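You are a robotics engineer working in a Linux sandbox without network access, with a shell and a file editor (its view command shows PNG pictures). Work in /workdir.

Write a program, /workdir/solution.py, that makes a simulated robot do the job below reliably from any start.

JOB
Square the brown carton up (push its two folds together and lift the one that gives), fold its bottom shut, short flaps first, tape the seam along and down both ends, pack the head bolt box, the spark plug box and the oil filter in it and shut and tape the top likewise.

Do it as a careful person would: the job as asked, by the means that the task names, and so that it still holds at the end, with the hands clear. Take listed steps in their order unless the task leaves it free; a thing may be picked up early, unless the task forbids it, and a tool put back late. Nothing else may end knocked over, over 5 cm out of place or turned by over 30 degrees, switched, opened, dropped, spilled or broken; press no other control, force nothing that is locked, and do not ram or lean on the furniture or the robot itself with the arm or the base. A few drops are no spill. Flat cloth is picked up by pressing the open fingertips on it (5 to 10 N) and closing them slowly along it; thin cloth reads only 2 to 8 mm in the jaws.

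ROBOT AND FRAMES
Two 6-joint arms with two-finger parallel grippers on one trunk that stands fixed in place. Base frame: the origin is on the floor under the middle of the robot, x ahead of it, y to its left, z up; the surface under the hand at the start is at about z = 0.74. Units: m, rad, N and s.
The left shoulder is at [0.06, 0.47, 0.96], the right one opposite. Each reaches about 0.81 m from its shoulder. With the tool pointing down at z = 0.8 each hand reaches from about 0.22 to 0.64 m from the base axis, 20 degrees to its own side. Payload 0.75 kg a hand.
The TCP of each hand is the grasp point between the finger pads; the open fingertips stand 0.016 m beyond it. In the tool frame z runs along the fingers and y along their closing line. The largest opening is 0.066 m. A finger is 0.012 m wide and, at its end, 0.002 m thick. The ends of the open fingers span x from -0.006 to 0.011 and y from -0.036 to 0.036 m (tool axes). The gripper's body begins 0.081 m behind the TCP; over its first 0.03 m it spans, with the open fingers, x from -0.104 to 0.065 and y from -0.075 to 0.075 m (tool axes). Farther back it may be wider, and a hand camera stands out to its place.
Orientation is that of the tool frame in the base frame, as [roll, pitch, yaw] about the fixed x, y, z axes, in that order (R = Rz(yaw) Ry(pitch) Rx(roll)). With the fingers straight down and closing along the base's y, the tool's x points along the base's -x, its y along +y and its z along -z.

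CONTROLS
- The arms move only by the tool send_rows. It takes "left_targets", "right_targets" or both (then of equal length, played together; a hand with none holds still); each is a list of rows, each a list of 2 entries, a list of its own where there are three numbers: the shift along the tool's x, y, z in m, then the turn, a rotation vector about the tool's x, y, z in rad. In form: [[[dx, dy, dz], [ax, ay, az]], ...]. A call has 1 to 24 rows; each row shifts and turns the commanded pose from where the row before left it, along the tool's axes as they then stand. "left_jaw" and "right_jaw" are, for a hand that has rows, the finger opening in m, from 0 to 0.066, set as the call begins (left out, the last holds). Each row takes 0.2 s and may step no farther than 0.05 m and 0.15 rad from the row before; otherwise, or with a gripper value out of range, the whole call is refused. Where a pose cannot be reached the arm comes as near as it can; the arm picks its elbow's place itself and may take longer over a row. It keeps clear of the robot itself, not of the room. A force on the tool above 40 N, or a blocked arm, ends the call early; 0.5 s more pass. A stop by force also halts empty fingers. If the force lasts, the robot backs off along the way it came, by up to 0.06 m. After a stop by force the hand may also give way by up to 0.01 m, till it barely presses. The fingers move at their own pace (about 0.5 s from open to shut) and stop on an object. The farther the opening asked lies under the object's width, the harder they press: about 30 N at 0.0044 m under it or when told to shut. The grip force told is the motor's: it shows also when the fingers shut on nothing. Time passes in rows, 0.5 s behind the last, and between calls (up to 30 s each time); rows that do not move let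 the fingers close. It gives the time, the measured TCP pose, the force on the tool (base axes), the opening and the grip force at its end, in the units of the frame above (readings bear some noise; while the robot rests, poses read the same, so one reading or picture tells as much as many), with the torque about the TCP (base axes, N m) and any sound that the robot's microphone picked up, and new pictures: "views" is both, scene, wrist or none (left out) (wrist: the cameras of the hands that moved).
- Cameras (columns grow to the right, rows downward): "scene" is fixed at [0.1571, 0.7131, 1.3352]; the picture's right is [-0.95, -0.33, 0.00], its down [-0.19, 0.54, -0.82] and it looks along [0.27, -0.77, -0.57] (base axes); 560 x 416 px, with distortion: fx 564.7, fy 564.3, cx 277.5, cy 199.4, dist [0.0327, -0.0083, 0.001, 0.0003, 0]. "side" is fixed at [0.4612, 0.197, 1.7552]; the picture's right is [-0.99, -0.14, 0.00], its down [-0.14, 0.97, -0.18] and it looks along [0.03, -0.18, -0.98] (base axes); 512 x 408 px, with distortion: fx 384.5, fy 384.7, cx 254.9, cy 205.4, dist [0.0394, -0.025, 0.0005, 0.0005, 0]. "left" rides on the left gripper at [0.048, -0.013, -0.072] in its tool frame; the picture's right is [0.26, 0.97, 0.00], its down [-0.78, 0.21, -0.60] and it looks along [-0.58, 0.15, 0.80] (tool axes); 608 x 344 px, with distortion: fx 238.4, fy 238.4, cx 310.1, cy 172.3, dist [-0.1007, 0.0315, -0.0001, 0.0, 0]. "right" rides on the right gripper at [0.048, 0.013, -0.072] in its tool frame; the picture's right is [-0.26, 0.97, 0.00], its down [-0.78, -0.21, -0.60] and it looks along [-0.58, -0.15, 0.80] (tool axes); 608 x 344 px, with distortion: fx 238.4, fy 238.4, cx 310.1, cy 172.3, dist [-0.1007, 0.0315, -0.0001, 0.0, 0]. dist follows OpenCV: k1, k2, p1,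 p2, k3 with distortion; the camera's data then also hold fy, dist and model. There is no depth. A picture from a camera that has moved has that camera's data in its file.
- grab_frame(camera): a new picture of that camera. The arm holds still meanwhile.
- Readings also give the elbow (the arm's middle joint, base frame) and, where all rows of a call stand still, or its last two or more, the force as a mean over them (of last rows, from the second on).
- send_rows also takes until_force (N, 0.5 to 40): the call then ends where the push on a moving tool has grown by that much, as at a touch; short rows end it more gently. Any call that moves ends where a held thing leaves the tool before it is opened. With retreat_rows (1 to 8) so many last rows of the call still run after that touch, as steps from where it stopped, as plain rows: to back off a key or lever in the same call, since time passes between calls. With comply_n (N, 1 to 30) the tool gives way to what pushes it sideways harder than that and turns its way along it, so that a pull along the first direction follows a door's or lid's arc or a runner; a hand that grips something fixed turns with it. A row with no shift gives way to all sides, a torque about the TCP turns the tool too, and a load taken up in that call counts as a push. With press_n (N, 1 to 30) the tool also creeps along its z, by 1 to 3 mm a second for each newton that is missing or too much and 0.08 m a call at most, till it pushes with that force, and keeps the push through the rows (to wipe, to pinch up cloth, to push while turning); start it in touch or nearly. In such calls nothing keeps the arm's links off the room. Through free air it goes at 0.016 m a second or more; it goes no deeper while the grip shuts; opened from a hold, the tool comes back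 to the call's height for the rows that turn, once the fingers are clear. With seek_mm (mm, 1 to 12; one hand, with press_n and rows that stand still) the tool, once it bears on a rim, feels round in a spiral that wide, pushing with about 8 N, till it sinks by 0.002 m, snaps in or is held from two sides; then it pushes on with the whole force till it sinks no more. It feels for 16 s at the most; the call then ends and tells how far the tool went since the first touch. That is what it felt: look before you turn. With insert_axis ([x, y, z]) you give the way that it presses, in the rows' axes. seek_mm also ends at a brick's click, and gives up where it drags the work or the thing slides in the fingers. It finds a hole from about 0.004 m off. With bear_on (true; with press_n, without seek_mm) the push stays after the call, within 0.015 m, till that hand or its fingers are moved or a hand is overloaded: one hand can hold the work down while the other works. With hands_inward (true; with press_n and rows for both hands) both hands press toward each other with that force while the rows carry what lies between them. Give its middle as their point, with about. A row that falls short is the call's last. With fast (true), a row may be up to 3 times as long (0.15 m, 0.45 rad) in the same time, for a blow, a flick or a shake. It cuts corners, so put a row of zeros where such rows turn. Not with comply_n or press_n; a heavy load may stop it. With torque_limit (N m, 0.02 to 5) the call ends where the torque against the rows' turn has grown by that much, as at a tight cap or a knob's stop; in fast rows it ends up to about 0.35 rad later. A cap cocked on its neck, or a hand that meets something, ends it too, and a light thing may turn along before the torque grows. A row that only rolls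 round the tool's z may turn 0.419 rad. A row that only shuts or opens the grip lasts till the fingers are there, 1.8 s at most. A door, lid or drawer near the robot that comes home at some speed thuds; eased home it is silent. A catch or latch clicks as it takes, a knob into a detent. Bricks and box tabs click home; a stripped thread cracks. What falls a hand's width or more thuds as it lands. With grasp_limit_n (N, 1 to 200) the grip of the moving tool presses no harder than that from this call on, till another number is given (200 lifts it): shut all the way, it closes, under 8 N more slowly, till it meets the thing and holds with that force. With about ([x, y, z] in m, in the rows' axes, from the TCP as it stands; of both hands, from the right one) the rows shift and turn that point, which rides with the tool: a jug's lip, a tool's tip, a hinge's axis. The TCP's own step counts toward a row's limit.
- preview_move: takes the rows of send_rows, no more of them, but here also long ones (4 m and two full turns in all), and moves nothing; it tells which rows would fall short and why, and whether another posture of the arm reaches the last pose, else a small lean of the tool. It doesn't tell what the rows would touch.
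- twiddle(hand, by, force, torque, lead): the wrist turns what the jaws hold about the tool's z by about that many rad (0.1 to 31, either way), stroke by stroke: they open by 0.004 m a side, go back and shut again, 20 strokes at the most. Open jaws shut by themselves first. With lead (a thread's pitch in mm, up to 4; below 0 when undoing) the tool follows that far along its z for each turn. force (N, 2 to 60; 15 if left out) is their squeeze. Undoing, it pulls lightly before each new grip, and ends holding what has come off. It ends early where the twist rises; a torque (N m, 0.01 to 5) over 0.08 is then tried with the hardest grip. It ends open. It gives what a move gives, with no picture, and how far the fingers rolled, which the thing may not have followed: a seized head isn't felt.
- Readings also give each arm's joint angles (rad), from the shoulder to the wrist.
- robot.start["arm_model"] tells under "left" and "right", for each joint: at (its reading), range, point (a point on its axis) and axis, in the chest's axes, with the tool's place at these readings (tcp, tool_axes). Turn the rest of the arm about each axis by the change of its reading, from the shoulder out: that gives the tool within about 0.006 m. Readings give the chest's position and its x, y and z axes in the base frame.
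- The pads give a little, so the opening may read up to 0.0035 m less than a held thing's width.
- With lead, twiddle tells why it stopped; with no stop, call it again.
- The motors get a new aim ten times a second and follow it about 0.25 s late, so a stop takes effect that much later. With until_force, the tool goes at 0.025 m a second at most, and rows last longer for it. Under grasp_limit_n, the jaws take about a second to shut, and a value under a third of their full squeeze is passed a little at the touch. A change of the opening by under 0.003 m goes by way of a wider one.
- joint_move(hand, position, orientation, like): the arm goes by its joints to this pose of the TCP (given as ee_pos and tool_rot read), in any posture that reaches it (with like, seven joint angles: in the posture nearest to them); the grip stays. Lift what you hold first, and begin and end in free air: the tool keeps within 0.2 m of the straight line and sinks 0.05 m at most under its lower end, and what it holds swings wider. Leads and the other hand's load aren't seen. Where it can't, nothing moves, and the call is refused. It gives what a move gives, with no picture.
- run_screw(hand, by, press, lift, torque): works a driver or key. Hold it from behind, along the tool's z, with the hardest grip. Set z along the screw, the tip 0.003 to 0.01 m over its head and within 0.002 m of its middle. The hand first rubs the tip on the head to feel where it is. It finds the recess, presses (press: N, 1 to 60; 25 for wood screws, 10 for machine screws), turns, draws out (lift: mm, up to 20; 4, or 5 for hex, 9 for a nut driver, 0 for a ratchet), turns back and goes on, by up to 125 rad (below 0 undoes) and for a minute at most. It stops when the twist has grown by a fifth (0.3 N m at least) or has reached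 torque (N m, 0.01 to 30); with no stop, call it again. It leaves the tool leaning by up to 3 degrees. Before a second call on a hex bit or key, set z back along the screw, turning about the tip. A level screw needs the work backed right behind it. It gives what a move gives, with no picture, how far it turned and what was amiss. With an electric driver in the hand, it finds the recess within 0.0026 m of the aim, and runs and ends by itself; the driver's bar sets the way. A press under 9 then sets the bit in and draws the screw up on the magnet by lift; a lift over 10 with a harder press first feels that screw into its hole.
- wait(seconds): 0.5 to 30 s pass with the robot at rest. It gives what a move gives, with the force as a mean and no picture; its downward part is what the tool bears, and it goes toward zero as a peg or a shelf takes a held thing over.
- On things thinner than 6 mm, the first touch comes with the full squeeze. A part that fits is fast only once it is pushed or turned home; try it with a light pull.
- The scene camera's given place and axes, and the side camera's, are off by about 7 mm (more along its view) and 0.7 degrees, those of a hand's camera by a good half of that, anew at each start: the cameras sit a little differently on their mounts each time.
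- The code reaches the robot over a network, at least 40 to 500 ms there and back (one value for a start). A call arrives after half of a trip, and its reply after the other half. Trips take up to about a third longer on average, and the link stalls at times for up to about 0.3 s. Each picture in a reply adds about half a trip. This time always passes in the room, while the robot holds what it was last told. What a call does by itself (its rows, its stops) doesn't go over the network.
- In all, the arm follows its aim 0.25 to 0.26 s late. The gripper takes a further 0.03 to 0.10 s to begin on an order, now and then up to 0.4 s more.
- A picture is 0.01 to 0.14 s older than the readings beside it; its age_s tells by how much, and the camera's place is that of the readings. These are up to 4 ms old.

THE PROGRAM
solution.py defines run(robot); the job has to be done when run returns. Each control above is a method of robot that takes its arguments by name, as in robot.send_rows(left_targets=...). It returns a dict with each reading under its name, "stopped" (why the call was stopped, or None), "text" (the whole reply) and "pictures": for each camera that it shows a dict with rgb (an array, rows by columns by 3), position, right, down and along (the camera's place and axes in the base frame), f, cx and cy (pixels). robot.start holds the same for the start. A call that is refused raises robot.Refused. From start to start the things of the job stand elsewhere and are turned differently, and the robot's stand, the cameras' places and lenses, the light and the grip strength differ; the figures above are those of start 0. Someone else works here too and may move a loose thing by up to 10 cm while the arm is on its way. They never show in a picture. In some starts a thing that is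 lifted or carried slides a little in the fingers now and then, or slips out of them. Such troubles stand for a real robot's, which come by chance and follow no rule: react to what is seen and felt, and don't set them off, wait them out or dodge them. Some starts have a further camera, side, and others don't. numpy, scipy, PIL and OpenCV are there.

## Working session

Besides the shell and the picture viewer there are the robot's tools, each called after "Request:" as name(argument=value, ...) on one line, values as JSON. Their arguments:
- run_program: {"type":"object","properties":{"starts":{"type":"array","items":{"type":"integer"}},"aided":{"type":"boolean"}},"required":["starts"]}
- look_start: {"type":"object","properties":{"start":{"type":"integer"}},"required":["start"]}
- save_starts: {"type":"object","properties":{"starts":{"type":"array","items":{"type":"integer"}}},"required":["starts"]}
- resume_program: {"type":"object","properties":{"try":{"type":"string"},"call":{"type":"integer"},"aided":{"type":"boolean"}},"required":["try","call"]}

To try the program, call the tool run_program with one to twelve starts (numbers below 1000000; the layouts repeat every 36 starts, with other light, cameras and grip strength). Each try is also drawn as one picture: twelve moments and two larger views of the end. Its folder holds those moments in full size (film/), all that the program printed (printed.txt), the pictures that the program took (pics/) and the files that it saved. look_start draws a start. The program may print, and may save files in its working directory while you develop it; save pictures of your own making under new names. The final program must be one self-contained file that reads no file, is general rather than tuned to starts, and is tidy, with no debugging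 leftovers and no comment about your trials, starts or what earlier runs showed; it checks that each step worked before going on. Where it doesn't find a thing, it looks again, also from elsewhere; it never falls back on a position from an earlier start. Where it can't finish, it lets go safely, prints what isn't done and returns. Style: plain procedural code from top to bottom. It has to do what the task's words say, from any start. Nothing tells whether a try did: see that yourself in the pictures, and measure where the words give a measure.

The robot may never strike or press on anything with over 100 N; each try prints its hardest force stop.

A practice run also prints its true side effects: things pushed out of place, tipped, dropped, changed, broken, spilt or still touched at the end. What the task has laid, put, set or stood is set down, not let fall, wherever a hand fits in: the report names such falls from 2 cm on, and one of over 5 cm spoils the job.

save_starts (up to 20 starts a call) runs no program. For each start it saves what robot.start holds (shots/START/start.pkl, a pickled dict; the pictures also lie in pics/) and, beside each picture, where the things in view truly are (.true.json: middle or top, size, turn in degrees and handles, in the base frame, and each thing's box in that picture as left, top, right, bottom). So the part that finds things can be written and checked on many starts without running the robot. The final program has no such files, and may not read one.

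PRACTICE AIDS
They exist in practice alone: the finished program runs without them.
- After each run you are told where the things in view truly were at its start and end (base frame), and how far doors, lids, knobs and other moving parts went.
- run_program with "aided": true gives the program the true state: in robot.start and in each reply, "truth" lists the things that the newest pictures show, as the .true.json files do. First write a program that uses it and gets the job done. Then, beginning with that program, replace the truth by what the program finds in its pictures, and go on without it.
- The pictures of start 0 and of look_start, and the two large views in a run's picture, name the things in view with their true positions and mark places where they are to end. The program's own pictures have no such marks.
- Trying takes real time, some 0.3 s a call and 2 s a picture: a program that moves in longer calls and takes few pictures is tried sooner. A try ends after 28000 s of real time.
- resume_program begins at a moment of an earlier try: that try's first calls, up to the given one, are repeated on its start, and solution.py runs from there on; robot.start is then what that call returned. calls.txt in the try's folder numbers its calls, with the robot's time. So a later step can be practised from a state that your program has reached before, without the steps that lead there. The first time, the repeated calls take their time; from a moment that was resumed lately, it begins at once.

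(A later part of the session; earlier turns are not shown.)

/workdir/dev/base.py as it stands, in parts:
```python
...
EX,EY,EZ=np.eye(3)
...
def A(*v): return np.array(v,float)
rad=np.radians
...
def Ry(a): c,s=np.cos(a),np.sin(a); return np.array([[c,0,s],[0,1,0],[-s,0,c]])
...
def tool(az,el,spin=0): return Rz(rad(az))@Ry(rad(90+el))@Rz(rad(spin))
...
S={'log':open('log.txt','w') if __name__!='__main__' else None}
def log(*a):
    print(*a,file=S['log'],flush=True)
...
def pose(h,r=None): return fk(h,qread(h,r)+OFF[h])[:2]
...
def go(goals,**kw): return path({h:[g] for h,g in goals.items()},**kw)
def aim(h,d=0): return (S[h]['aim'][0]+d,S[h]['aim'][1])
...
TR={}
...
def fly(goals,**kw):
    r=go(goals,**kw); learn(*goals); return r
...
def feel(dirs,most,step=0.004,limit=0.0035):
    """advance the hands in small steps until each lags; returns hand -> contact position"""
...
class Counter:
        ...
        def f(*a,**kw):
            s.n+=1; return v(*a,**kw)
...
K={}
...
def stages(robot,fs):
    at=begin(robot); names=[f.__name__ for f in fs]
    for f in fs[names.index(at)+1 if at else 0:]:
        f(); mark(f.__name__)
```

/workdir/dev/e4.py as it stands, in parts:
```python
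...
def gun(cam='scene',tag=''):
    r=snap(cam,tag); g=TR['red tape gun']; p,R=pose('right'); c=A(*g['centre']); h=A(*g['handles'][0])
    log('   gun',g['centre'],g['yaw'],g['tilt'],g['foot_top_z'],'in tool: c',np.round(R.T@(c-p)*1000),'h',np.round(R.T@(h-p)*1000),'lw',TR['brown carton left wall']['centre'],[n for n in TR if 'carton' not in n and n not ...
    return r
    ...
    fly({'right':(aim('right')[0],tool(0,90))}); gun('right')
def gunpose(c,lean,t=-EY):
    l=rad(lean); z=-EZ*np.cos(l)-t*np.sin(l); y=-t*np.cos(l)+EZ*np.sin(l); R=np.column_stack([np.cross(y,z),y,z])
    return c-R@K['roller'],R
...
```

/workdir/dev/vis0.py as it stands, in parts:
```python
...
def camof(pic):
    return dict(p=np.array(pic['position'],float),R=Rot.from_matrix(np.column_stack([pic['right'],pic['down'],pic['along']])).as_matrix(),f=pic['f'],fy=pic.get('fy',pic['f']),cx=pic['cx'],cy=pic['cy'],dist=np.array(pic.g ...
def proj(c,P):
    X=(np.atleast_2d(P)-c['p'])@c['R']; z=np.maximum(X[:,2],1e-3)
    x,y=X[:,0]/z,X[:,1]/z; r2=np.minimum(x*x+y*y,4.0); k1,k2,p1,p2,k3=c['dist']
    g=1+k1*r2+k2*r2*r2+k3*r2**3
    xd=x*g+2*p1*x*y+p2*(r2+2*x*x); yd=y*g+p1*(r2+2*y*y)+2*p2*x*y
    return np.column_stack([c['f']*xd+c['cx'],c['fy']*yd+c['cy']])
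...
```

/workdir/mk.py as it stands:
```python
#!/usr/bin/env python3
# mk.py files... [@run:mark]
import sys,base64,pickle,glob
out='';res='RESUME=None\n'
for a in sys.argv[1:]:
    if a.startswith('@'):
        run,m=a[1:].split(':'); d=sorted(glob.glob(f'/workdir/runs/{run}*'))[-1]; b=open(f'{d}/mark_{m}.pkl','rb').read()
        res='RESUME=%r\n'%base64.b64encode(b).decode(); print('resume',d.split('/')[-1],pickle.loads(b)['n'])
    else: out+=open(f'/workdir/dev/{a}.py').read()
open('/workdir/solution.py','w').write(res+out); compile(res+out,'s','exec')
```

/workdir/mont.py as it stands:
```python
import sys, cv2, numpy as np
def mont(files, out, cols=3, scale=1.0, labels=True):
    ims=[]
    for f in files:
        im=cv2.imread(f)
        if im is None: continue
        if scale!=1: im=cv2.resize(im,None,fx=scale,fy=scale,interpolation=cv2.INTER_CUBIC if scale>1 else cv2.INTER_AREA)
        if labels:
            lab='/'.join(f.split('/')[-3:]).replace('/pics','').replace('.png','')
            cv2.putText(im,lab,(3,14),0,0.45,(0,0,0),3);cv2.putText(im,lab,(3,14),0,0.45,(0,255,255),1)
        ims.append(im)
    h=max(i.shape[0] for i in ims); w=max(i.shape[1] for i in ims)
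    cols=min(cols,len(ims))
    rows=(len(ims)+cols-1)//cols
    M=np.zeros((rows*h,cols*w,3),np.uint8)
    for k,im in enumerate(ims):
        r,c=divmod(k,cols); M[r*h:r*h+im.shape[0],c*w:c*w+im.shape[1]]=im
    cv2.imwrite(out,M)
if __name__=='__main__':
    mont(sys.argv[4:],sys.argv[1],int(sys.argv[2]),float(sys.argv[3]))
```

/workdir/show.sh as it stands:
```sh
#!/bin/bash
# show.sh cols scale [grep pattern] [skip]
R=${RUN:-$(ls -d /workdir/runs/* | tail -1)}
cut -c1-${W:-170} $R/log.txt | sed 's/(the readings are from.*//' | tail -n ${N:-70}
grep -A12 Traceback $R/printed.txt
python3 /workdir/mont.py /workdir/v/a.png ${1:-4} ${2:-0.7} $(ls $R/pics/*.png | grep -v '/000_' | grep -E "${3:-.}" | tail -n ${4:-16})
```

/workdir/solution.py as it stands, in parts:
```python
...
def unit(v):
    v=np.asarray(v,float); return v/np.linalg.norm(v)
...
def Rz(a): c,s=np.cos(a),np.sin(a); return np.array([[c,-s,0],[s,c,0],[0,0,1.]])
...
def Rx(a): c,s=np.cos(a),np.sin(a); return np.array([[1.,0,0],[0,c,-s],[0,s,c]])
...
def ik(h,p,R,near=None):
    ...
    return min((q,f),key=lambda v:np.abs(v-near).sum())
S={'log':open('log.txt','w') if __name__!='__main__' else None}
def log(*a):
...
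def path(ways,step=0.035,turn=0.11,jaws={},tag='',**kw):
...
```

View /workdir/v/a.png

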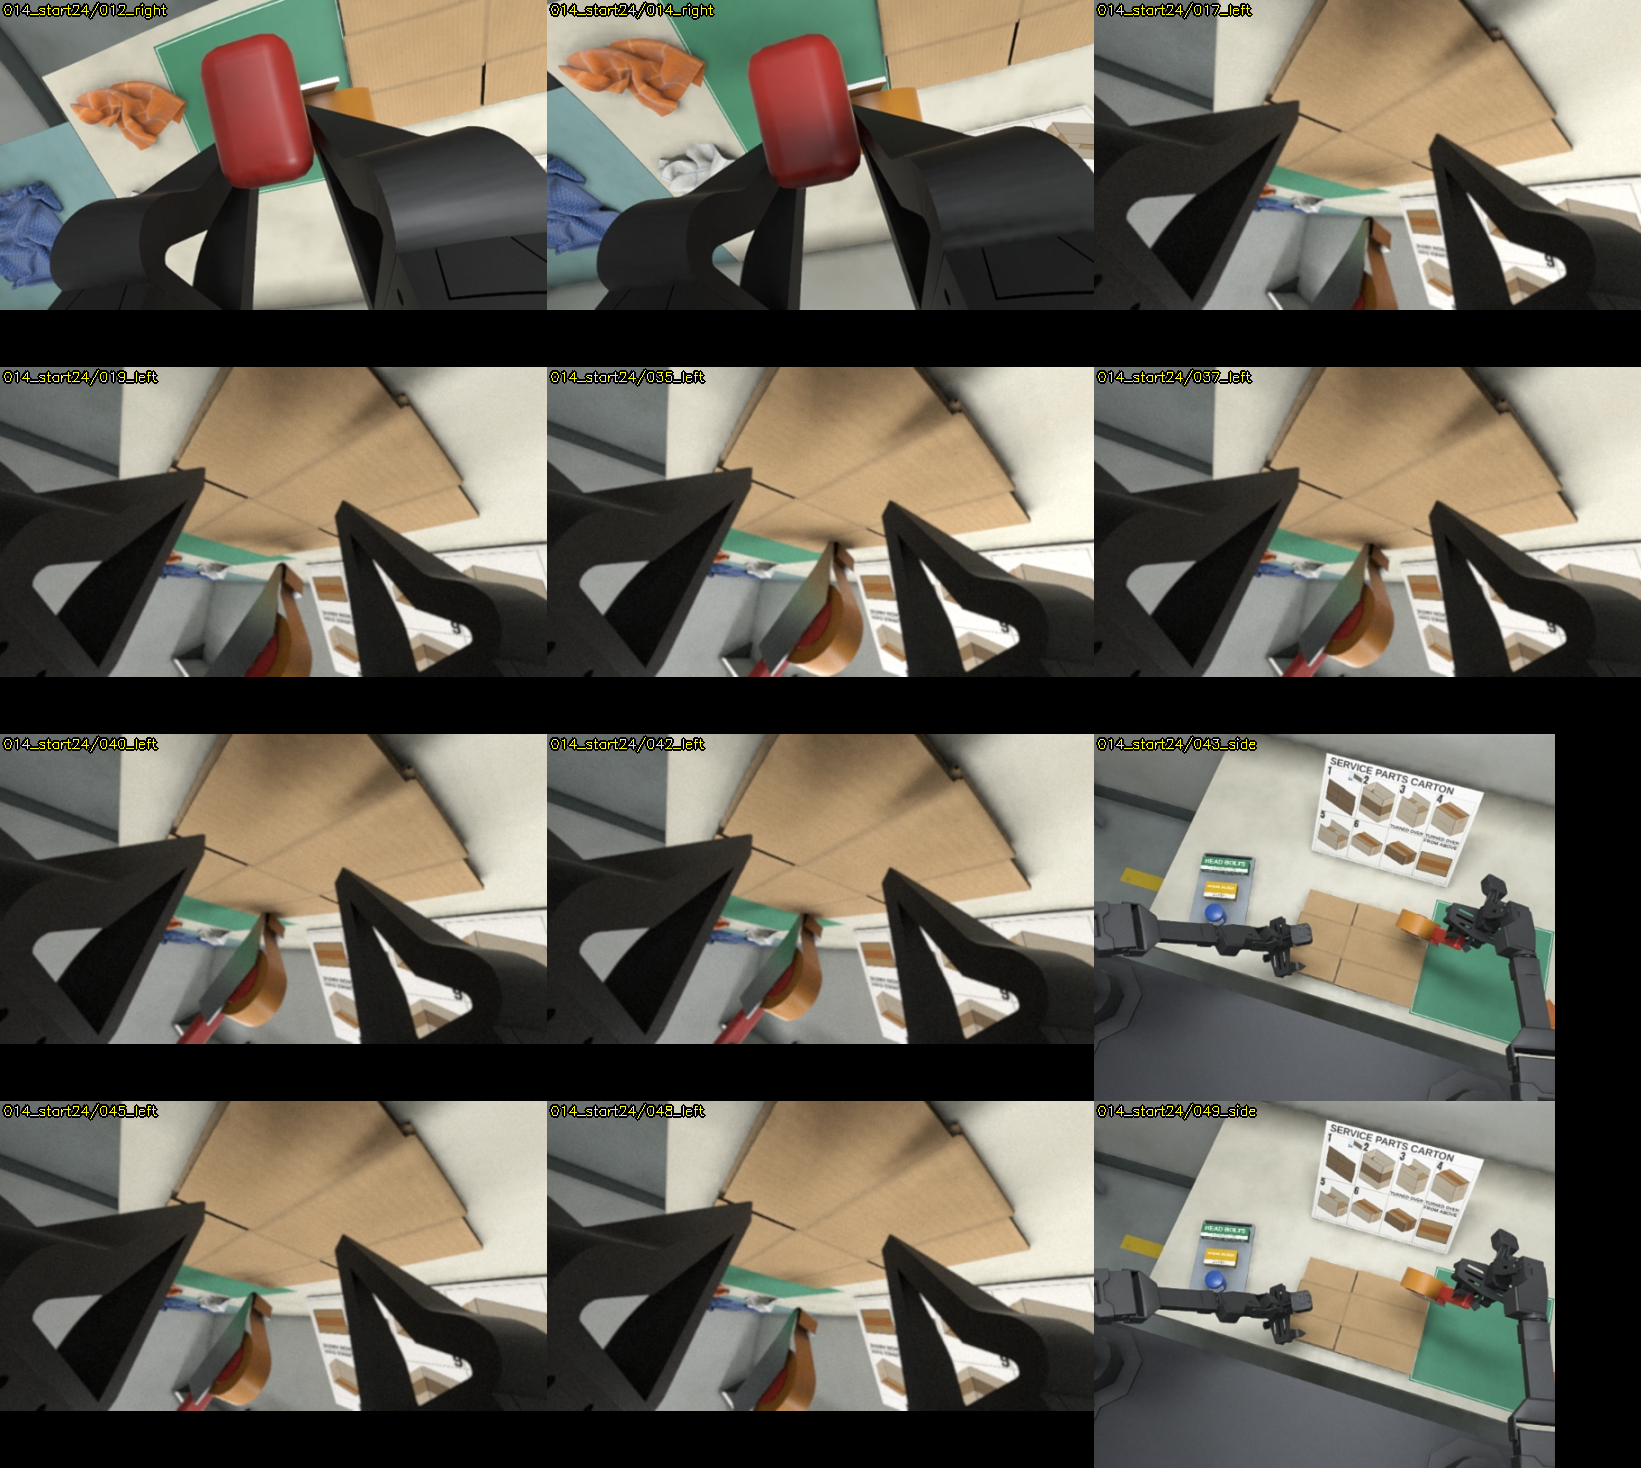

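```bash
cd /workdir; python3 - <<'E'
s=open('dev/e4.py').read()
i=s.index('def gunpose')
s=s[:i]+'''def inhand():
    g=TR['red tape gun']; p,R=pose('right'); h=R.T@(A(*g['handles'][0])-p); c=R.T@(A(*g['centre'])-p)
    d=np.arctan2(-(c-h)[0],(c-h)[2]); X=Ry(-d)@np.column_stack([EZ,EY,-EX]); K['X']=X; K['roller']=h+X@A(0.2355,-0.033,0); log('inhand',np.degrees(d))
def gunpose(c,lean,t=-EY):
    l=rad(lean); x=-EZ*np.cos(l)-t*np.sin(l); y=-t*np.cos(l)+EZ*np.sin(l); R=np.column_stack([x,y,np.cross(x,y)])@K['X'].T
    return c-R@K['roller'],R
def above(): pass
def laid():
    S['names']=list(TR); inhand()
    fly({'right':gunpose(A(0.42,-0.14,0.80),20),'left':(A(0.31,0.03,0.82),tool(-55,55))}); gun('left'); inhand()
    fly({'right':gunpose(A(0.42,-0.14,0.78),20)}); gun('left')
    feel({'right':-EZ},0.04,step=0.004,limit=0.005); gun('left')
    for i in range(4): go({'right':aim('right',-0.03*EY)},step=0.006); gun('left')
    gun('side')
    go({'right':aim('right',0.03*EZ)},step=0.006); gun('left')
    go({'right':aim('right',0.03*EZ)},step=0.006); gun('left'); gun('side')
def run(robot): stages(robot,[gripped,above,laid])
'''
open('dev/e4.py','w').write(s)
E
python3 mk.py base e4 @014:above
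```

```text
resume 014_start24 16
```

Request:
resume_program(try="014_start24", call=16, aided=true)

```text
start 24: the program ran to its end; ended at 40 s after 25 calls; force stops 0; side effects: tape gun is still touched; picture: runs/015_start24/film.png
truly, at the start (base frame, m): brown carton middle [0.418, -0.036, 0.742], turned -90.0 degrees; head bolt box middle [0.532, 0.33, 0.763], turned -78.0 degrees; brown carton inside top [0.373, -0.036, 0.818], turned -90.0 degrees; spark plug box middle [0.454, 0.313, 0.761], turned -78.0 degrees; oil filter middle [0.376, 0.297, 0.775], turned -78.0 degrees; order board middle [0.449, 0.312, 0.749], turned -78.0 degrees; brown carton left bottom flap middle [0.333, -0.001, 0.748], turned to 0.0 degrees (shut 90.0, open 0.0); brown carton front bottom flap middle [0.329, -0.036, 0.742], turned to 0.0 degrees (shut 90.0, open 0.0); brown carton left wall middle [0.418, -0.001, 0.748], turned to 2.0 degrees (shut 90.0, open 0.0); brown carton back bottom flap middle [0.329, -0.186, 0.751], turned to 0.0 degrees (shut 90.0, open 0.0); brown carton back wall middle [0.418, -0.186, 0.751], turned to 178.0 degrees (shut 90.0, open 0.0); brown carton left top flap middle [0.503, -0.001, 0.748], turned to 0.0 degrees (shut 90.0, open 0.0); brown carton front top flap middle [0.507, -0.036, 0.742], turned to 0.0 degrees (shut 90.0, open 0.0); brown carton back top flap middle [0.507, -0.186, 0.751], turned to 0.0 degrees (shut 90.0, open 0.0); red tape gun middle [0.448, -0.42, 0.769], turned 0.0 degrees
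truly, at the end (base frame, m): brown carton middle [0.418, -0.036, 0.742], turned -90.0 degrees; head bolt box middle [0.532, 0.33, 0.763], turned -78.0 degrees; brown carton inside top [0.373, -0.036, 0.818], turned -90.0 degrees; spark plug box middle [0.454, 0.313, 0.761], turned -78.0 degrees; oil filter middle [0.376, 0.297, 0.775], turned -78.0 degrees; brown carton left bottom flap middle [0.333, -0.001, 0.748], turned to 0.0 degrees (shut 90.0, open 0.0); brown carton front bottom flap middle [0.329, -0.036, 0.742], turned to 0.0 degrees (shut 90.0, open 0.0); brown carton left wall middle [0.418, -0.001, 0.748], turned to 2.0 degrees (shut 90.0, open 0.0); red tape gun middle [0.42, -0.262, 0.968], turned 88.0 degrees; brown carton left top flap middle [0.503, -0.001, 0.748], turned to 0.0 degrees (shut 90.0, open 0.0); brown carton front top flap middle [0.507, -0.036, 0.742], turned to 0.0 degrees (shut 90.0, open 0.0); brown carton back bottom flap middle [0.329, -0.186, 0.751], turned to 0.0 degrees (shut 90.0, open 0.0); brown carton back wall middle [0.418, -0.186, 0.751], turned to 178.0 degrees (shut 90.0, open 0.0); brown carton back top flap middle [0.507, -0.186, 0.751], turned to 0.0 degrees (shut 90.0, open 0.0); order board middle [0.449, 0.312, 0.749], turned -78.0 degrees
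truly, parts that move: brown carton left bottom flap turns from 90 (shut) to 0 (open) degrees: 0 at the start, 0 to 0 on the way, 0 at the end; brown carton front bottom flap turns from 90 (shut) to 0 (open) degrees: 0 at the start, 0 to 0 on the way, 0 at the end; brown carton left wall turns from 90 (shut) to 0 (open) degrees: 2 at the start, 2 to 2 on the way, 2 at the end; brown carton back bottom flap turns from 90 (shut) to 0 (open) degrees: 0 at the start, 0 to 0 on the way, 0 at the end; brown carton back wall turns from 90 (shut) to 0 (open) degrees: 178 at the start, 178 to 178 on the way, 178 at the end; brown carton left top flap turns from 90 (shut) to 0 (open) degrees: 0 at the start, 0 to 0 on the way, 0 at the end; brown carton front top flap turns from 90 (shut) to 0 (open) degrees: 0 at the start, 0 to 0 on the way, 0 at the end; brown carton back top flap turns from 90 (shut) to 0 (open) degrees: 0 at the start, 0 to 0 on the way, 0 at the end
```

```bash
cd /workdir; W=220 ./show.sh 3 0.9 . 9| grep -v '^##'
```

```text
inhand 23.661709502944603
 r t 21.2 at [ 0.431 -0.197  1.046] err [ 3 -3 -4] rot [-0.4 -0.3 -0.8] F [-15  -7 -11] gap 0.0216
 l t 21.2 at [0.309 0.03  0.82 ] err [-1  0  0] rot [-0.   0.7 -0.2] F [ 5 -9 -6] gap 0.0659
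   gun [0.426, -0.145, 0.95] 90.0 90 [0.784, 1.116] in tool: c [-38.  17. 101.] h [-1.  0. 15.] lw [0.418, -0.001, 0.748] ['leaflet']
inhand 23.030785686129995
 r t 22.3 at [ 0.425 -0.192  1.025] err [0 2 0] rot [-0.1  0.5  0.5] F [17  8 -1] gap 0.0216
   gun [0.418, -0.14, 0.929] 91.0 91 [0.763, 1.095] in tool: c [-37.  16. 102.] h [-0. -1. 16.] lw [0.418, -0.001, 0.748] ['leaflet']
feel r t 23.4 at [ 0.423 -0.193  1.022] err [-2  1  0] rot [0.3 0.1 0.2] F [18  9 -1] gap 0.0216
feel r t 24.2 at [ 0.423 -0.194  1.016] err [-2  1 -1] rot [ 0.3 -0.   0.2] F [ 7  3 -5] gap 0.0216
feel r t 25.1 at [ 0.424 -0.194  1.014] err [-2  0  0] rot [ 0.  -0.3  0.2] F [ 1  1 -4] gap 0.0216
feel r t 25.9 at [ 0.424 -0.194  1.011] err [-1  0  1] rot [ 0.2 -0.3  0.4] F [6 2 2] gap 0.0216
feel r t 26.8 at [ 0.424 -0.192  1.01 ] err [-2  3  4] rot [ 1.1 -0.4  0.7] F [11  5 11] gap 0.0216
feel r t 27.6 at [ 0.422 -0.192  1.009] err [-3  3  8] rot [ 1.4 -0.5  0.4] F [11  3 15] gap 0.0216
   gun [0.417, -0.137, 0.915] 89.0 90 [0.749, 1.08] in tool: c [-37.  17. 102.] h [ 0.  1. 16.] lw [0.418, -0.001, 0.748] ['leaflet']
 r t 29.5 at [ 0.423 -0.224  1.01 ] err [-2  1  8] rot [ 1.3 -0.9  0.2] F [15  7  2] gap 0.0216
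   gun [0.419, -0.169, 0.914] 88.0 89 [0.748, 1.08] in tool: c [-38.  17. 103.] h [-0. -1. 17.] lw [0.418, -0.001, 0.753] ['leaflet']
 r t 31.4 at [ 0.424 -0.254  1.009] err [-1  1  7] rot [ 1.4 -0.8 -0. ] F [13  6  1] gap 0.0216
   gun [0.42, -0.198, 0.913] 88.0 89 [0.747, 1.079] in tool: c [-38.  17. 103.] h [-0.  0. 17.] lw [0.418, -0.001, 0.753] ['leaflet']
 r t 33.2 at [ 0.423 -0.284  1.008] err [-2  0  6] rot [ 1.2 -0.8 -0.1] F [13  4  0] gap 0.0216
   gun [0.419, -0.229, 0.912] 88.0 89 [0.746, 1.078] in tool: c [-37.  17. 103.] h [-1.  0. 17.] lw [0.418, -0.001, 0.753] ['leaflet']
 r t 35.1 at [ 0.424 -0.315  1.007] err [-1  0  6] rot [ 1.  -0.9  0.1] F [13  4  0] gap 0.0216
   gun [0.42, -0.26, 0.911] 88.0 89 [0.745, 1.077] in tool: c [-38.  17. 103.] h [-1.  0. 17.] lw [0.418, -0.001, 0.753] ['leaflet']
   gun [0.42, -0.26, 0.911] 88.0 89 [0.745, 1.077] in tool: c [-38.  17. 103.] h [-1.  0. 17.] lw [0.418, -0.001, 0.753] ['leaflet']
 r t 37.2 at [ 0.424 -0.317  1.033] err [-1 -2  1] rot [ 0.5 -0.5 -0.3] F [  0   0 -10] gap 0.0216
   gun [0.42, -0.262, 0.936] 88.0 90 [0.77, 1.102] in tool: c [-38.  17. 103.] h [-0.  0. 17.] lw [0.418, -0.001, 0.748] ['leaflet']
 r t 39.0 at [ 0.424 -0.317  1.065] err [-1 -2  3] rot [ 0.5 -0.7 -0.3] F [ -4   0 -10] gap 0.0216
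   gun [0.42, -0.262, 0.968] 88.0 89 [0.802, 1.134] in tool: c [-38.  18. 103.] h [-1.  0. 17.] lw [0.418, -0.001, 0.748] ['leaflet']
   gun [0.42, -0.262, 0.968] 88.0 89 [0.802, 1.134] in tool: c [-38.  18. 103.] h [-1.  0. 17.] lw [0.418, -0.001, 0.748] ['leaflet']
MARK laid 41
```

View /workdir/v/a.png

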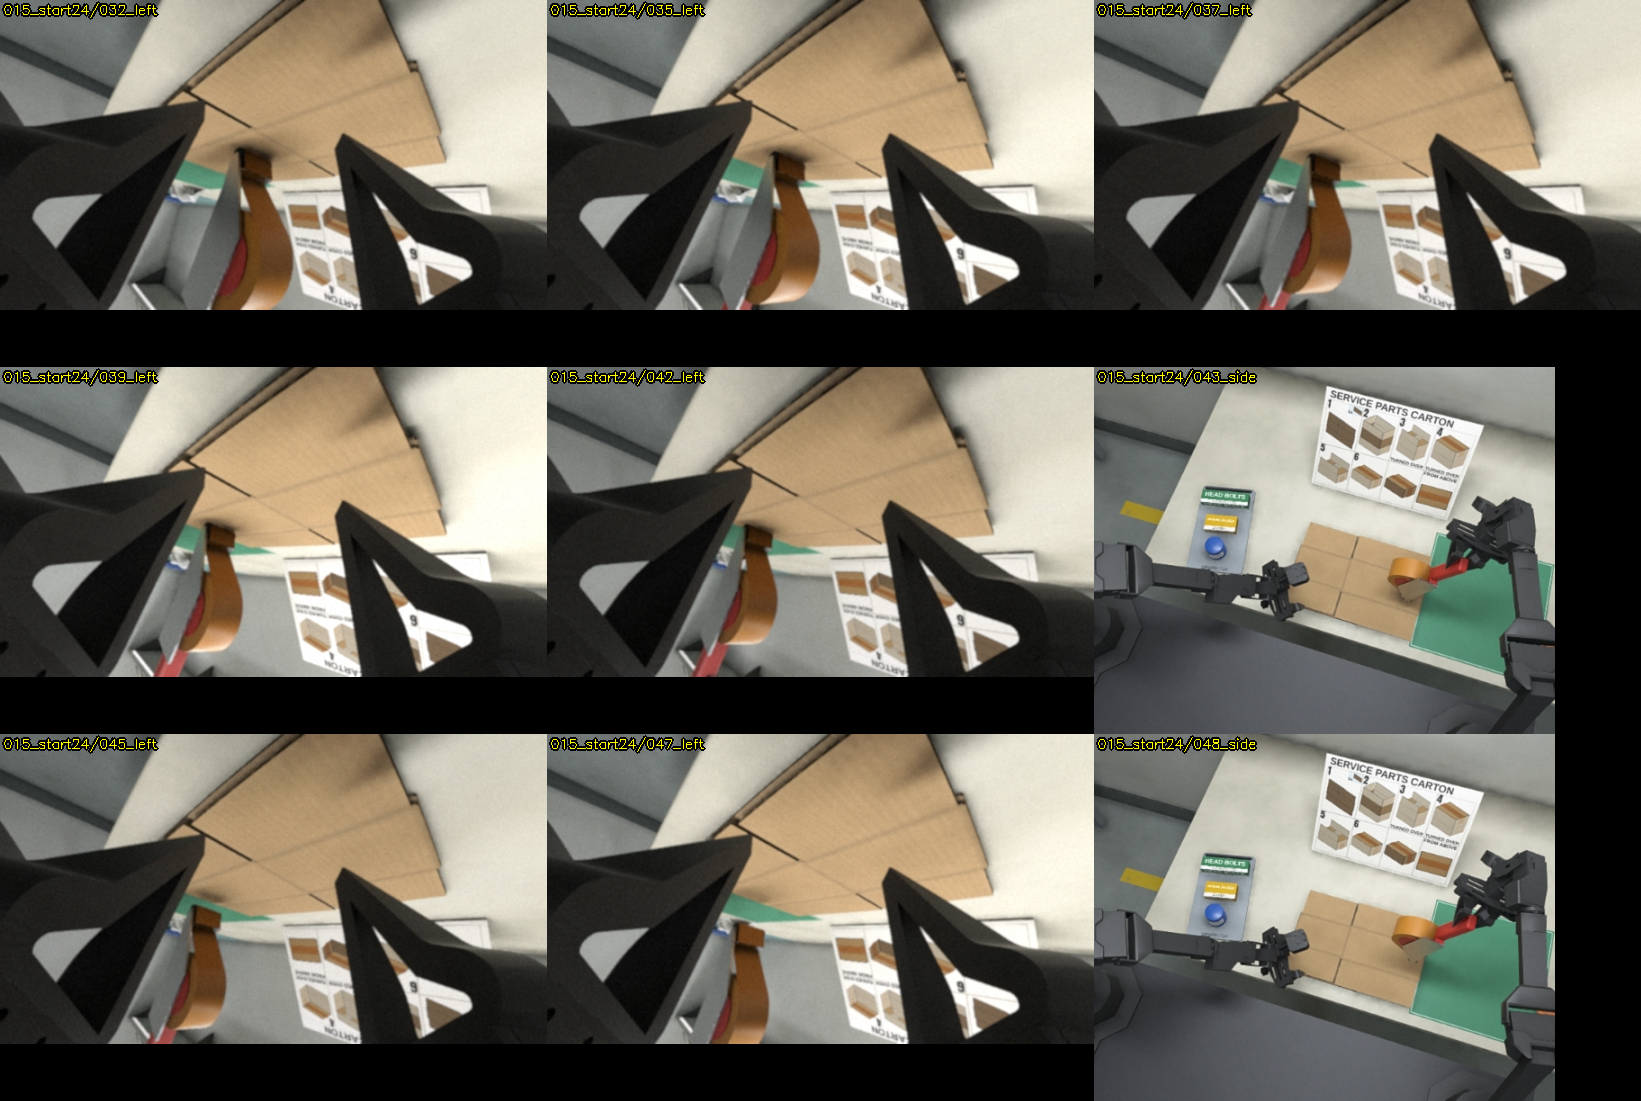

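```bash
cd /workdir; python3 - <<'E'
s=open('dev/e4.py').read()
i=s.index('def laid')
s=s[:i]+'''def look(h,cam,target,up):
    """tool pose that puts the hand camera at cam with target a little above the picture's middle"""
    s=1 if h=='right' else -1
    C=np.column_stack([unit(A(-0.26*s,0.97,0)),unit(A(-0.78,-0.21*s,-0.60)),unit(A(-0.58,-0.15*s,0.80))]); C=Rot.from_matrix(C).as_matrix()
    z=unit(target-cam); x=unit(np.cross(-np.asarray(up,float),z)); R=np.column_stack([x,np.cross(z,x),z])@Rx(-0.33)@C.T
    return cam-R@A(0.048,0.013*s,-0.072),R
def laid():
    S['names']=list(TR); inhand()
    c=A(0.42,-0.12,0.84); t=-EX
    fly({'right':gunpose(A(0.42,-0.25,0.84),10,Rz(0.7)@t)})
    fly({'right':gunpose(c,10,t)}); gun('side'); inhand()
    fly({'left':look('left',c+A(0,0.25,0.02),c,-EZ)})
    for d in (A(0,0.17,0.0),A(0,0.15,-0.02)):
        fly({'left':look('left',c+d,c+A(0.01,0,0.01),EZ*-1)}); gun('left')
    for a in (0.5,1.0,1.4):
        fly({'right':gunpose(c+A(0,-0.03,0),10,Rz(a)@t)}); gun('left')
def run(robot): stages(robot,[gripped,above,laid])
'''
open('dev/e4.py','w').write(s)
E
python3 mk.py base e4 @014:above; python3 - <<'E'
import sys; sys.path.insert(0,'/workdir')
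exec(open('/workdir/solution.py').read().replace("open('log.txt','w')","None"))
c=A(0.42,-0.12,0.84)
for d in (A(0,0.25,0.02),A(0,0.17,0.0),A(0,0.15,-0.02)):
  for up in (EZ,-EZ):
    p,R=look('left',c+d,c,up); print(np.round(p,3),np.round(R[:,2],2),np.round(R[:,0],2),ik('left',p,R))
E
```

```text
resume 014_start24 16
[0.42  0.049 0.828] [-0.   -0.97  0.23] [-0.26  0.22  0.94] [0.56201005 1.07299223 1.60803837 2.17098128 1.54621365 0.12509293]
[0.42  0.044 0.879] [ 0.   -0.92 -0.38] [ 0.26  0.37 -0.89] [ 0.58926175  0.6213751   1.74733472  1.70479048  0.88566497 -2.55771951]
[ 0.42  -0.034  0.815] [-0.   -0.95  0.31] [-0.26  0.3   0.92] [0.71605617 1.25023579 1.27373179 2.33151861 1.45901734 0.19480637]
[ 0.42  -0.034  0.865] [ 0.   -0.95 -0.31] [ 0.26  0.3  -0.92] [ 0.7163729   0.79132513  1.5190807   1.83868312  0.83752568 -2.55762933]
[ 0.42  -0.056  0.806] [-0.   -0.9   0.43] [-0.26  0.42  0.87] [0.76498931 1.40948196 1.03128147 2.42726604 1.49630582 0.22484763]
[ 0.42  -0.05   0.856] [ 0.   -0.98 -0.18] [ 0.26  0.17 -0.95] [ 0.73119992  0.88851399  1.46453061  2.00470351  0.93676015 -2.68988165]
```

Request:
resume_program(try="014_start24", call=16, aided=true)

```text
start 24: the program ran to its end; ended at 35 s after 14 calls; force stops 0; side effects: tape gun is still touched; picture: runs/016_start24/film.png
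truly, at the start (base frame, m): brown carton middle [0.418, -0.036, 0.742], turned -90.0 degrees; head bolt box middle [0.532, 0.33, 0.763], turned -78.0 degrees; brown carton inside top [0.373, -0.036, 0.818], turned -90.0 degrees; spark plug box middle [0.454, 0.313, 0.761], turned -78.0 degrees; oil filter middle [0.376, 0.297, 0.775], turned -78.0 degrees; order board middle [0.449, 0.312, 0.749], turned -78.0 degrees; brown carton left bottom flap middle [0.333, -0.001, 0.748], turned to 0.0 degrees (shut 90.0, open 0.0); brown carton front bottom flap middle [0.329, -0.036, 0.742], turned to 0.0 degrees (shut 90.0, open 0.0); brown carton left wall middle [0.418, -0.001, 0.748], turned to 2.0 degrees (shut 90.0, open 0.0); brown carton back bottom flap middle [0.329, -0.186, 0.751], turned to 0.0 degrees (shut 90.0, open 0.0); brown carton back wall middle [0.418, -0.186, 0.751], turned to 178.0 degrees (shut 90.0, open 0.0); brown carton left top flap middle [0.503, -0.001, 0.748], turned to 0.0 degrees (shut 90.0, open 0.0); brown carton front top flap middle [0.507, -0.036, 0.742], turned to 0.0 degrees (shut 90.0, open 0.0); brown carton back top flap middle [0.507, -0.186, 0.751], turned to 0.0 degrees (shut 90.0, open 0.0); red tape gun middle [0.448, -0.42, 0.769], turned 0.0 degrees
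truly, at the end (base frame, m): head bolt box middle [0.532, 0.33, 0.763], turned -78.0 degrees; brown carton inside top [0.373, -0.036, 0.818], turned -90.0 degrees; spark plug box middle [0.454, 0.313, 0.761], turned -78.0 degrees; oil filter middle [0.376, 0.297, 0.775], turned -78.0 degrees; brown carton left wall middle [0.418, -0.001, 0.748], turned to 2.0 degrees (shut 90.0, open 0.0); red tape gun middle [0.424, -0.13, 0.988], turned 82.0 degrees; brown carton front top flap middle [0.507, -0.036, 0.742], turned to 0.0 degrees (shut 90.0, open 0.0); brown carton left top flap middle [0.503, -0.001, 0.748], turned to 0.0 degrees (shut 90.0, open 0.0); brown carton front bottom flap middle [0.329, -0.036, 0.742], turned to 0.0 degrees (shut 90.0, open 0.0); brown carton left bottom flap middle [0.333, -0.001, 0.748], turned to 0.0 degrees (shut 90.0, open 0.0); brown carton back wall middle [0.418, -0.186, 0.751], turned to 178.0 degrees (shut 90.0, open 0.0); brown carton back top flap middle [0.507, -0.186, 0.751], turned to 0.0 degrees (shut 90.0, open 0.0); brown carton back bottom flap middle [0.329, -0.186, 0.751], turned to 0.0 degrees (shut 90.0, open 0.0); leaflet middle [0.768, -0.101, 0.873], turned -90.0 degrees; order board middle [0.449, 0.312, 0.749], turned -78.0 degrees
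truly, parts that move: brown carton left bottom flap turns from 90 (shut) to 0 (open) degrees: 0 at the start, 0 to 0 on the way, 0 at the end; brown carton front bottom flap turns from 90 (shut) to 0 (open) degrees: 0 at the start, 0 to 0 on the way, 0 at the end; brown carton left wall turns from 90 (shut) to 0 (open) degrees: 2 at the start, 2 to 2 on the way, 2 at the end; brown carton back bottom flap turns from 90 (shut) to 0 (open) degrees: 0 at the start, 0 to 0 on the way, 0 at the end; brown carton back wall turns from 90 (shut) to 0 (open) degrees: 178 at the start, 178 to 178 on the way, 178 at the end; brown carton left top flap turns from 90 (shut) to 0 (open) degrees: 0 at the start, 0 to 0 on the way, 0 at the end; brown carton front top flap turns from 90 (shut) to 0 (open) degrees: 0 at the start, 0 to 0 on the way, 0 at the end; brown carton back top flap turns from 90 (shut) to 0 (open) degrees: 0 at the start, 0 to 0 on the way, 0 at the end
```

```bash
cd /workdir; W=220 ./show.sh 2 1.3 left 6| grep -v '^##'
```

```text
inhand 23.661709502944603
 r t 22.0 at [ 0.418 -0.266  1.095] err [ 1 -3 -1] rot [-0.1 -0.1 -0.1] F [-12  -4 -11] gap 0.0216
 r t 24.3 at [ 0.409 -0.125  1.096] err [-1  2  0] rot [0.4 0.  0. ] F [-10 -10 -10] gap 0.0216
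   gun [0.447, -0.111, 0.989] 24.0 94 [0.826, 1.152] in tool: c [-33.  18. 108.] h [ 0.  3. 20.] lw [0.418, -0.001, 0.748] ['leaflet']
inhand 20.44153326302315
 l t 26.9 at [0.431 0.043 0.884] err [11 -1  6] rot [-2.  -2.5  2.6] F [-8  4  3] gap 0.0659
 l t 28.2 at [ 0.424 -0.033  0.868] err [-1 -1 -2] rot [ 0.1 -0.  -0.4] F [-8  8  4] gap 0.0659
   gun [0.447, -0.11, 0.99] 24.0 94 [0.827, 1.153] in tool: c [-33.  17. 108.] h [-1.  3. 19.] lw [0.418, -0.001, 0.748] ['leaflet']
 l t 29.4 at [ 0.426 -0.046  0.861] err [ 1  1 -1] rot [0.2 0.1 0.4] F [-8  8  5] gap 0.0659
   gun [0.447, -0.11, 0.99] 24.0 94 [0.827, 1.153] in tool: c [-33.  17. 108.] h [-0.  2. 20.] lw [0.418, -0.001, 0.748] ['leaflet']
 r t 31.3 at [ 0.411 -0.164  1.095] err [ 0 -1 -1] rot [-0.4  0.3 -0.4] F [-12  -7 -11] gap 0.0216
   gun [0.439, -0.143, 0.986] 29.0 90 [0.825, 1.147] in tool: c [-34.  16. 108.] h [-1.  1. 20.] lw [0.418, -0.001, 0.748] ['leaflet']
 r t 33.2 at [ 0.42  -0.166  1.094] err [ 1 -1 -1] rot [-0.  -0.  -0.1] F [-14  -8 -13] gap 0.0216
   gun [0.434, -0.134, 0.987] 58.0 90 [0.826, 1.149] in tool: c [-34.  16. 107.] h [-1.  1. 19.] lw [0.418, -0.001, 0.748] ['leaflet']
 r t 34.9 at [ 0.424 -0.164  1.094] err [-1  1 -1] rot [-0.1  0.1 -0.1] F [-17 -11 -14] gap 0.0216
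   gun [0.425, -0.13, 0.988] 82.0 90 [0.826, 1.149] in tool: c [-34.  15. 105.] h [-1. -1. 18.] lw [0.418, -0.001, 0.748] ['leaflet']
MARK laid 30
```

View /workdir/v/a.png

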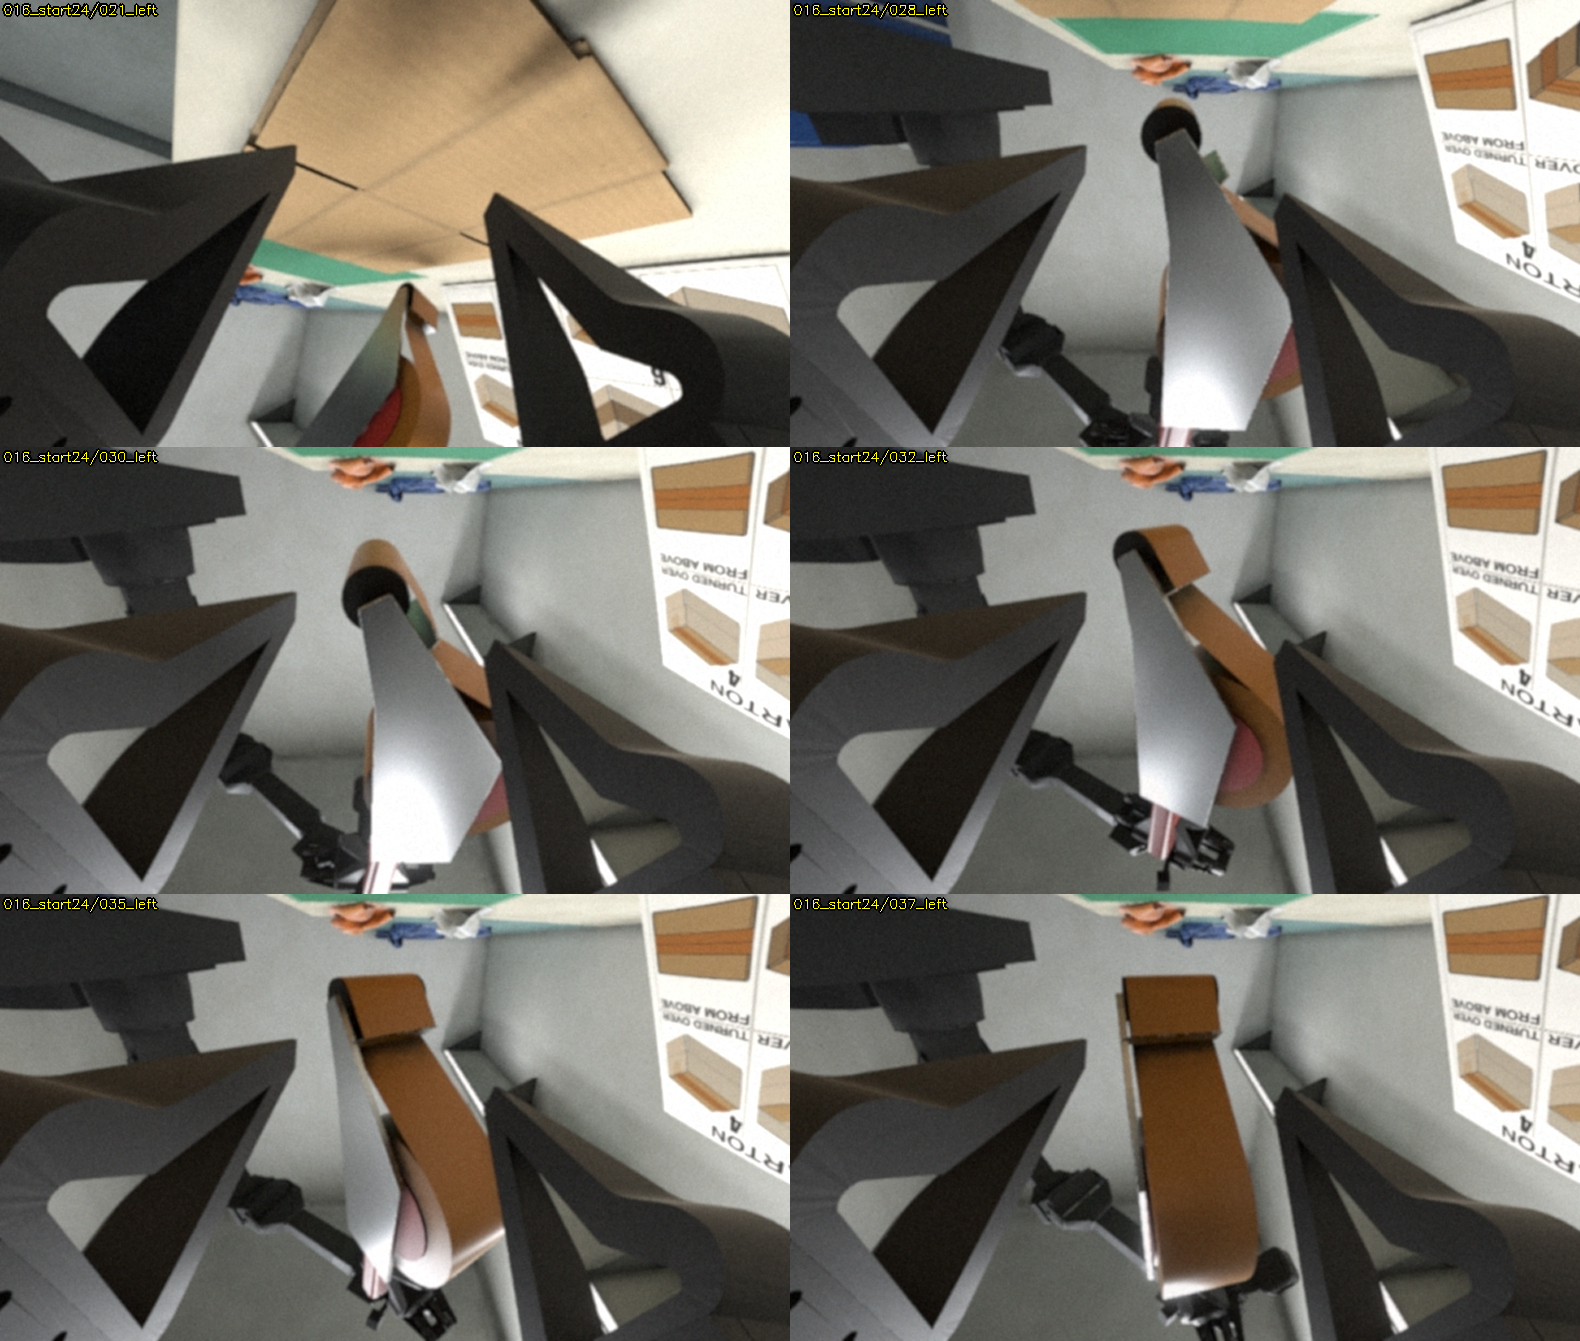

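```bash
cd /workdir; cat > an4.py <<'E'
import json,sys
exec(open('dev/base.py').read().replace("open('log.txt','w')","None")); exec(open('dev/vis0.py').read())
def load(f):
    j=json.load(open(f.replace('.png','.json'))); j['rgb']=cv2.imread(f); return j
ims=[]
for n in ('028','030'):
    j=load(f'runs/016_start24/pics/{n}_left.png'); c=camof(j)
    # plane y=const (plate side), picture upright, x to the right
    y0=-0.12+0.026; xs=np.arange(0.38,0.50,0.0002); zs=np.arange(0.93,0.80,-0.0002); X,Z=np.meshgrid(xs,zs)
    uv=proj(c,np.column_stack([X.ravel(),np.full(X.size,y0),Z.ravel()])).astype(np.float32)
    im=cv2.remap(j['rgb'],uv[:,0].reshape(X.shape),uv[:,1].reshape(X.shape),cv2.INTER_CUBIC)
    im=(255*(im/255.)**0.6).astype(np.uint8)
    for k in range(0,650,50): im[k,::4]=(0,0,255)
    for k in range(0,600,50): im[::4,k]=(0,0,255)
    ims.append(im)
cv2.imwrite('v/a.png',np.hstack(ims))
E
python3 an4.py
```

```text
(no output)
```

View /workdir/v/a.png

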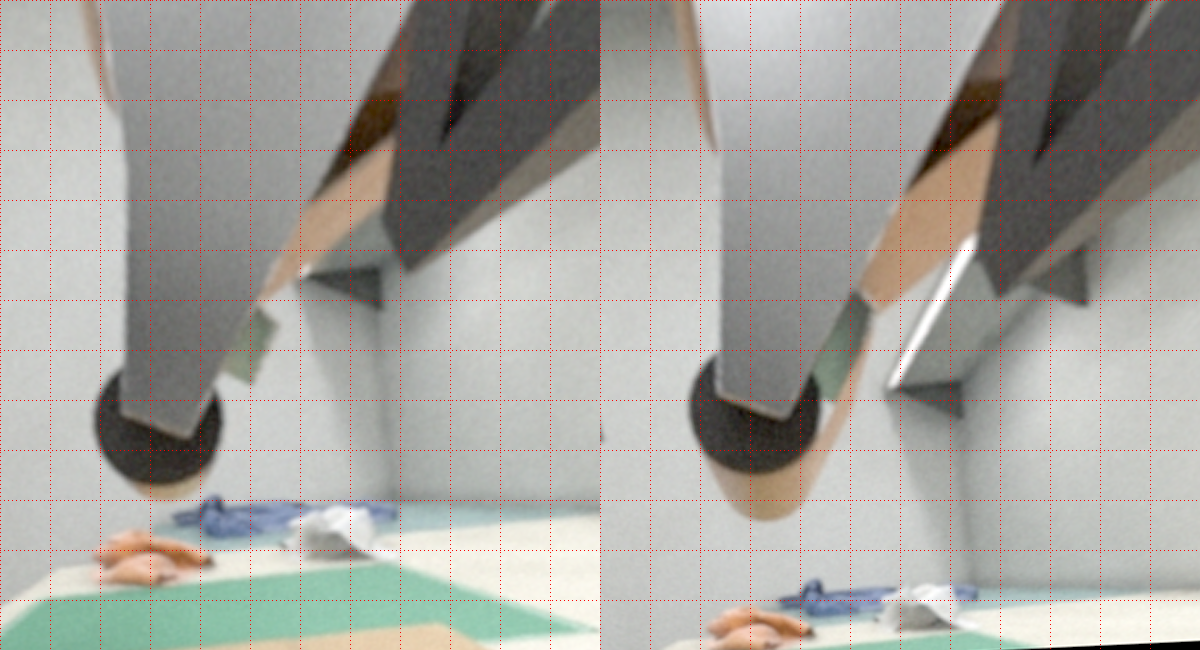

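```bash
cd /workdir
python3 - <<'E'
s=open('dev/e4.py').read()
i=s.index('def laid')
s=s[:i]+'''def laid():
    S['names']=list(TR); inhand()
    fly({'right':gunpose(A(0.42,-0.14,0.80),10),'left':(A(0.30,0.03,0.82),tool(-55,55))}); gun('left'); inhand()
    for lean,y in ((0,-0.16),(-25,-0.22),(50,-0.16)):
        fly({'right':gunpose(A(0.42,y,0.79),lean)})
        go({'right':gunpose(A(0.42,y,0.745),lean)},step=0.005); S['r']=S['robot'].wait(seconds=1.5); log(S['r']['text'].split('chest')[-1][-200:]); gun('left',lean)
        go({'right':aim('right',-0.04*EY)},step=0.004); gun('left')
        go({'right':aim('right',0.04*EZ)},step=0.006); gun('left')
def run(robot): stages(robot,[gripped,above,laid])
'''
open('dev/e4.py','w').write(s)
E
python3 mk.py base e4 @014:above
```

```text
resume 014_start24 16
```

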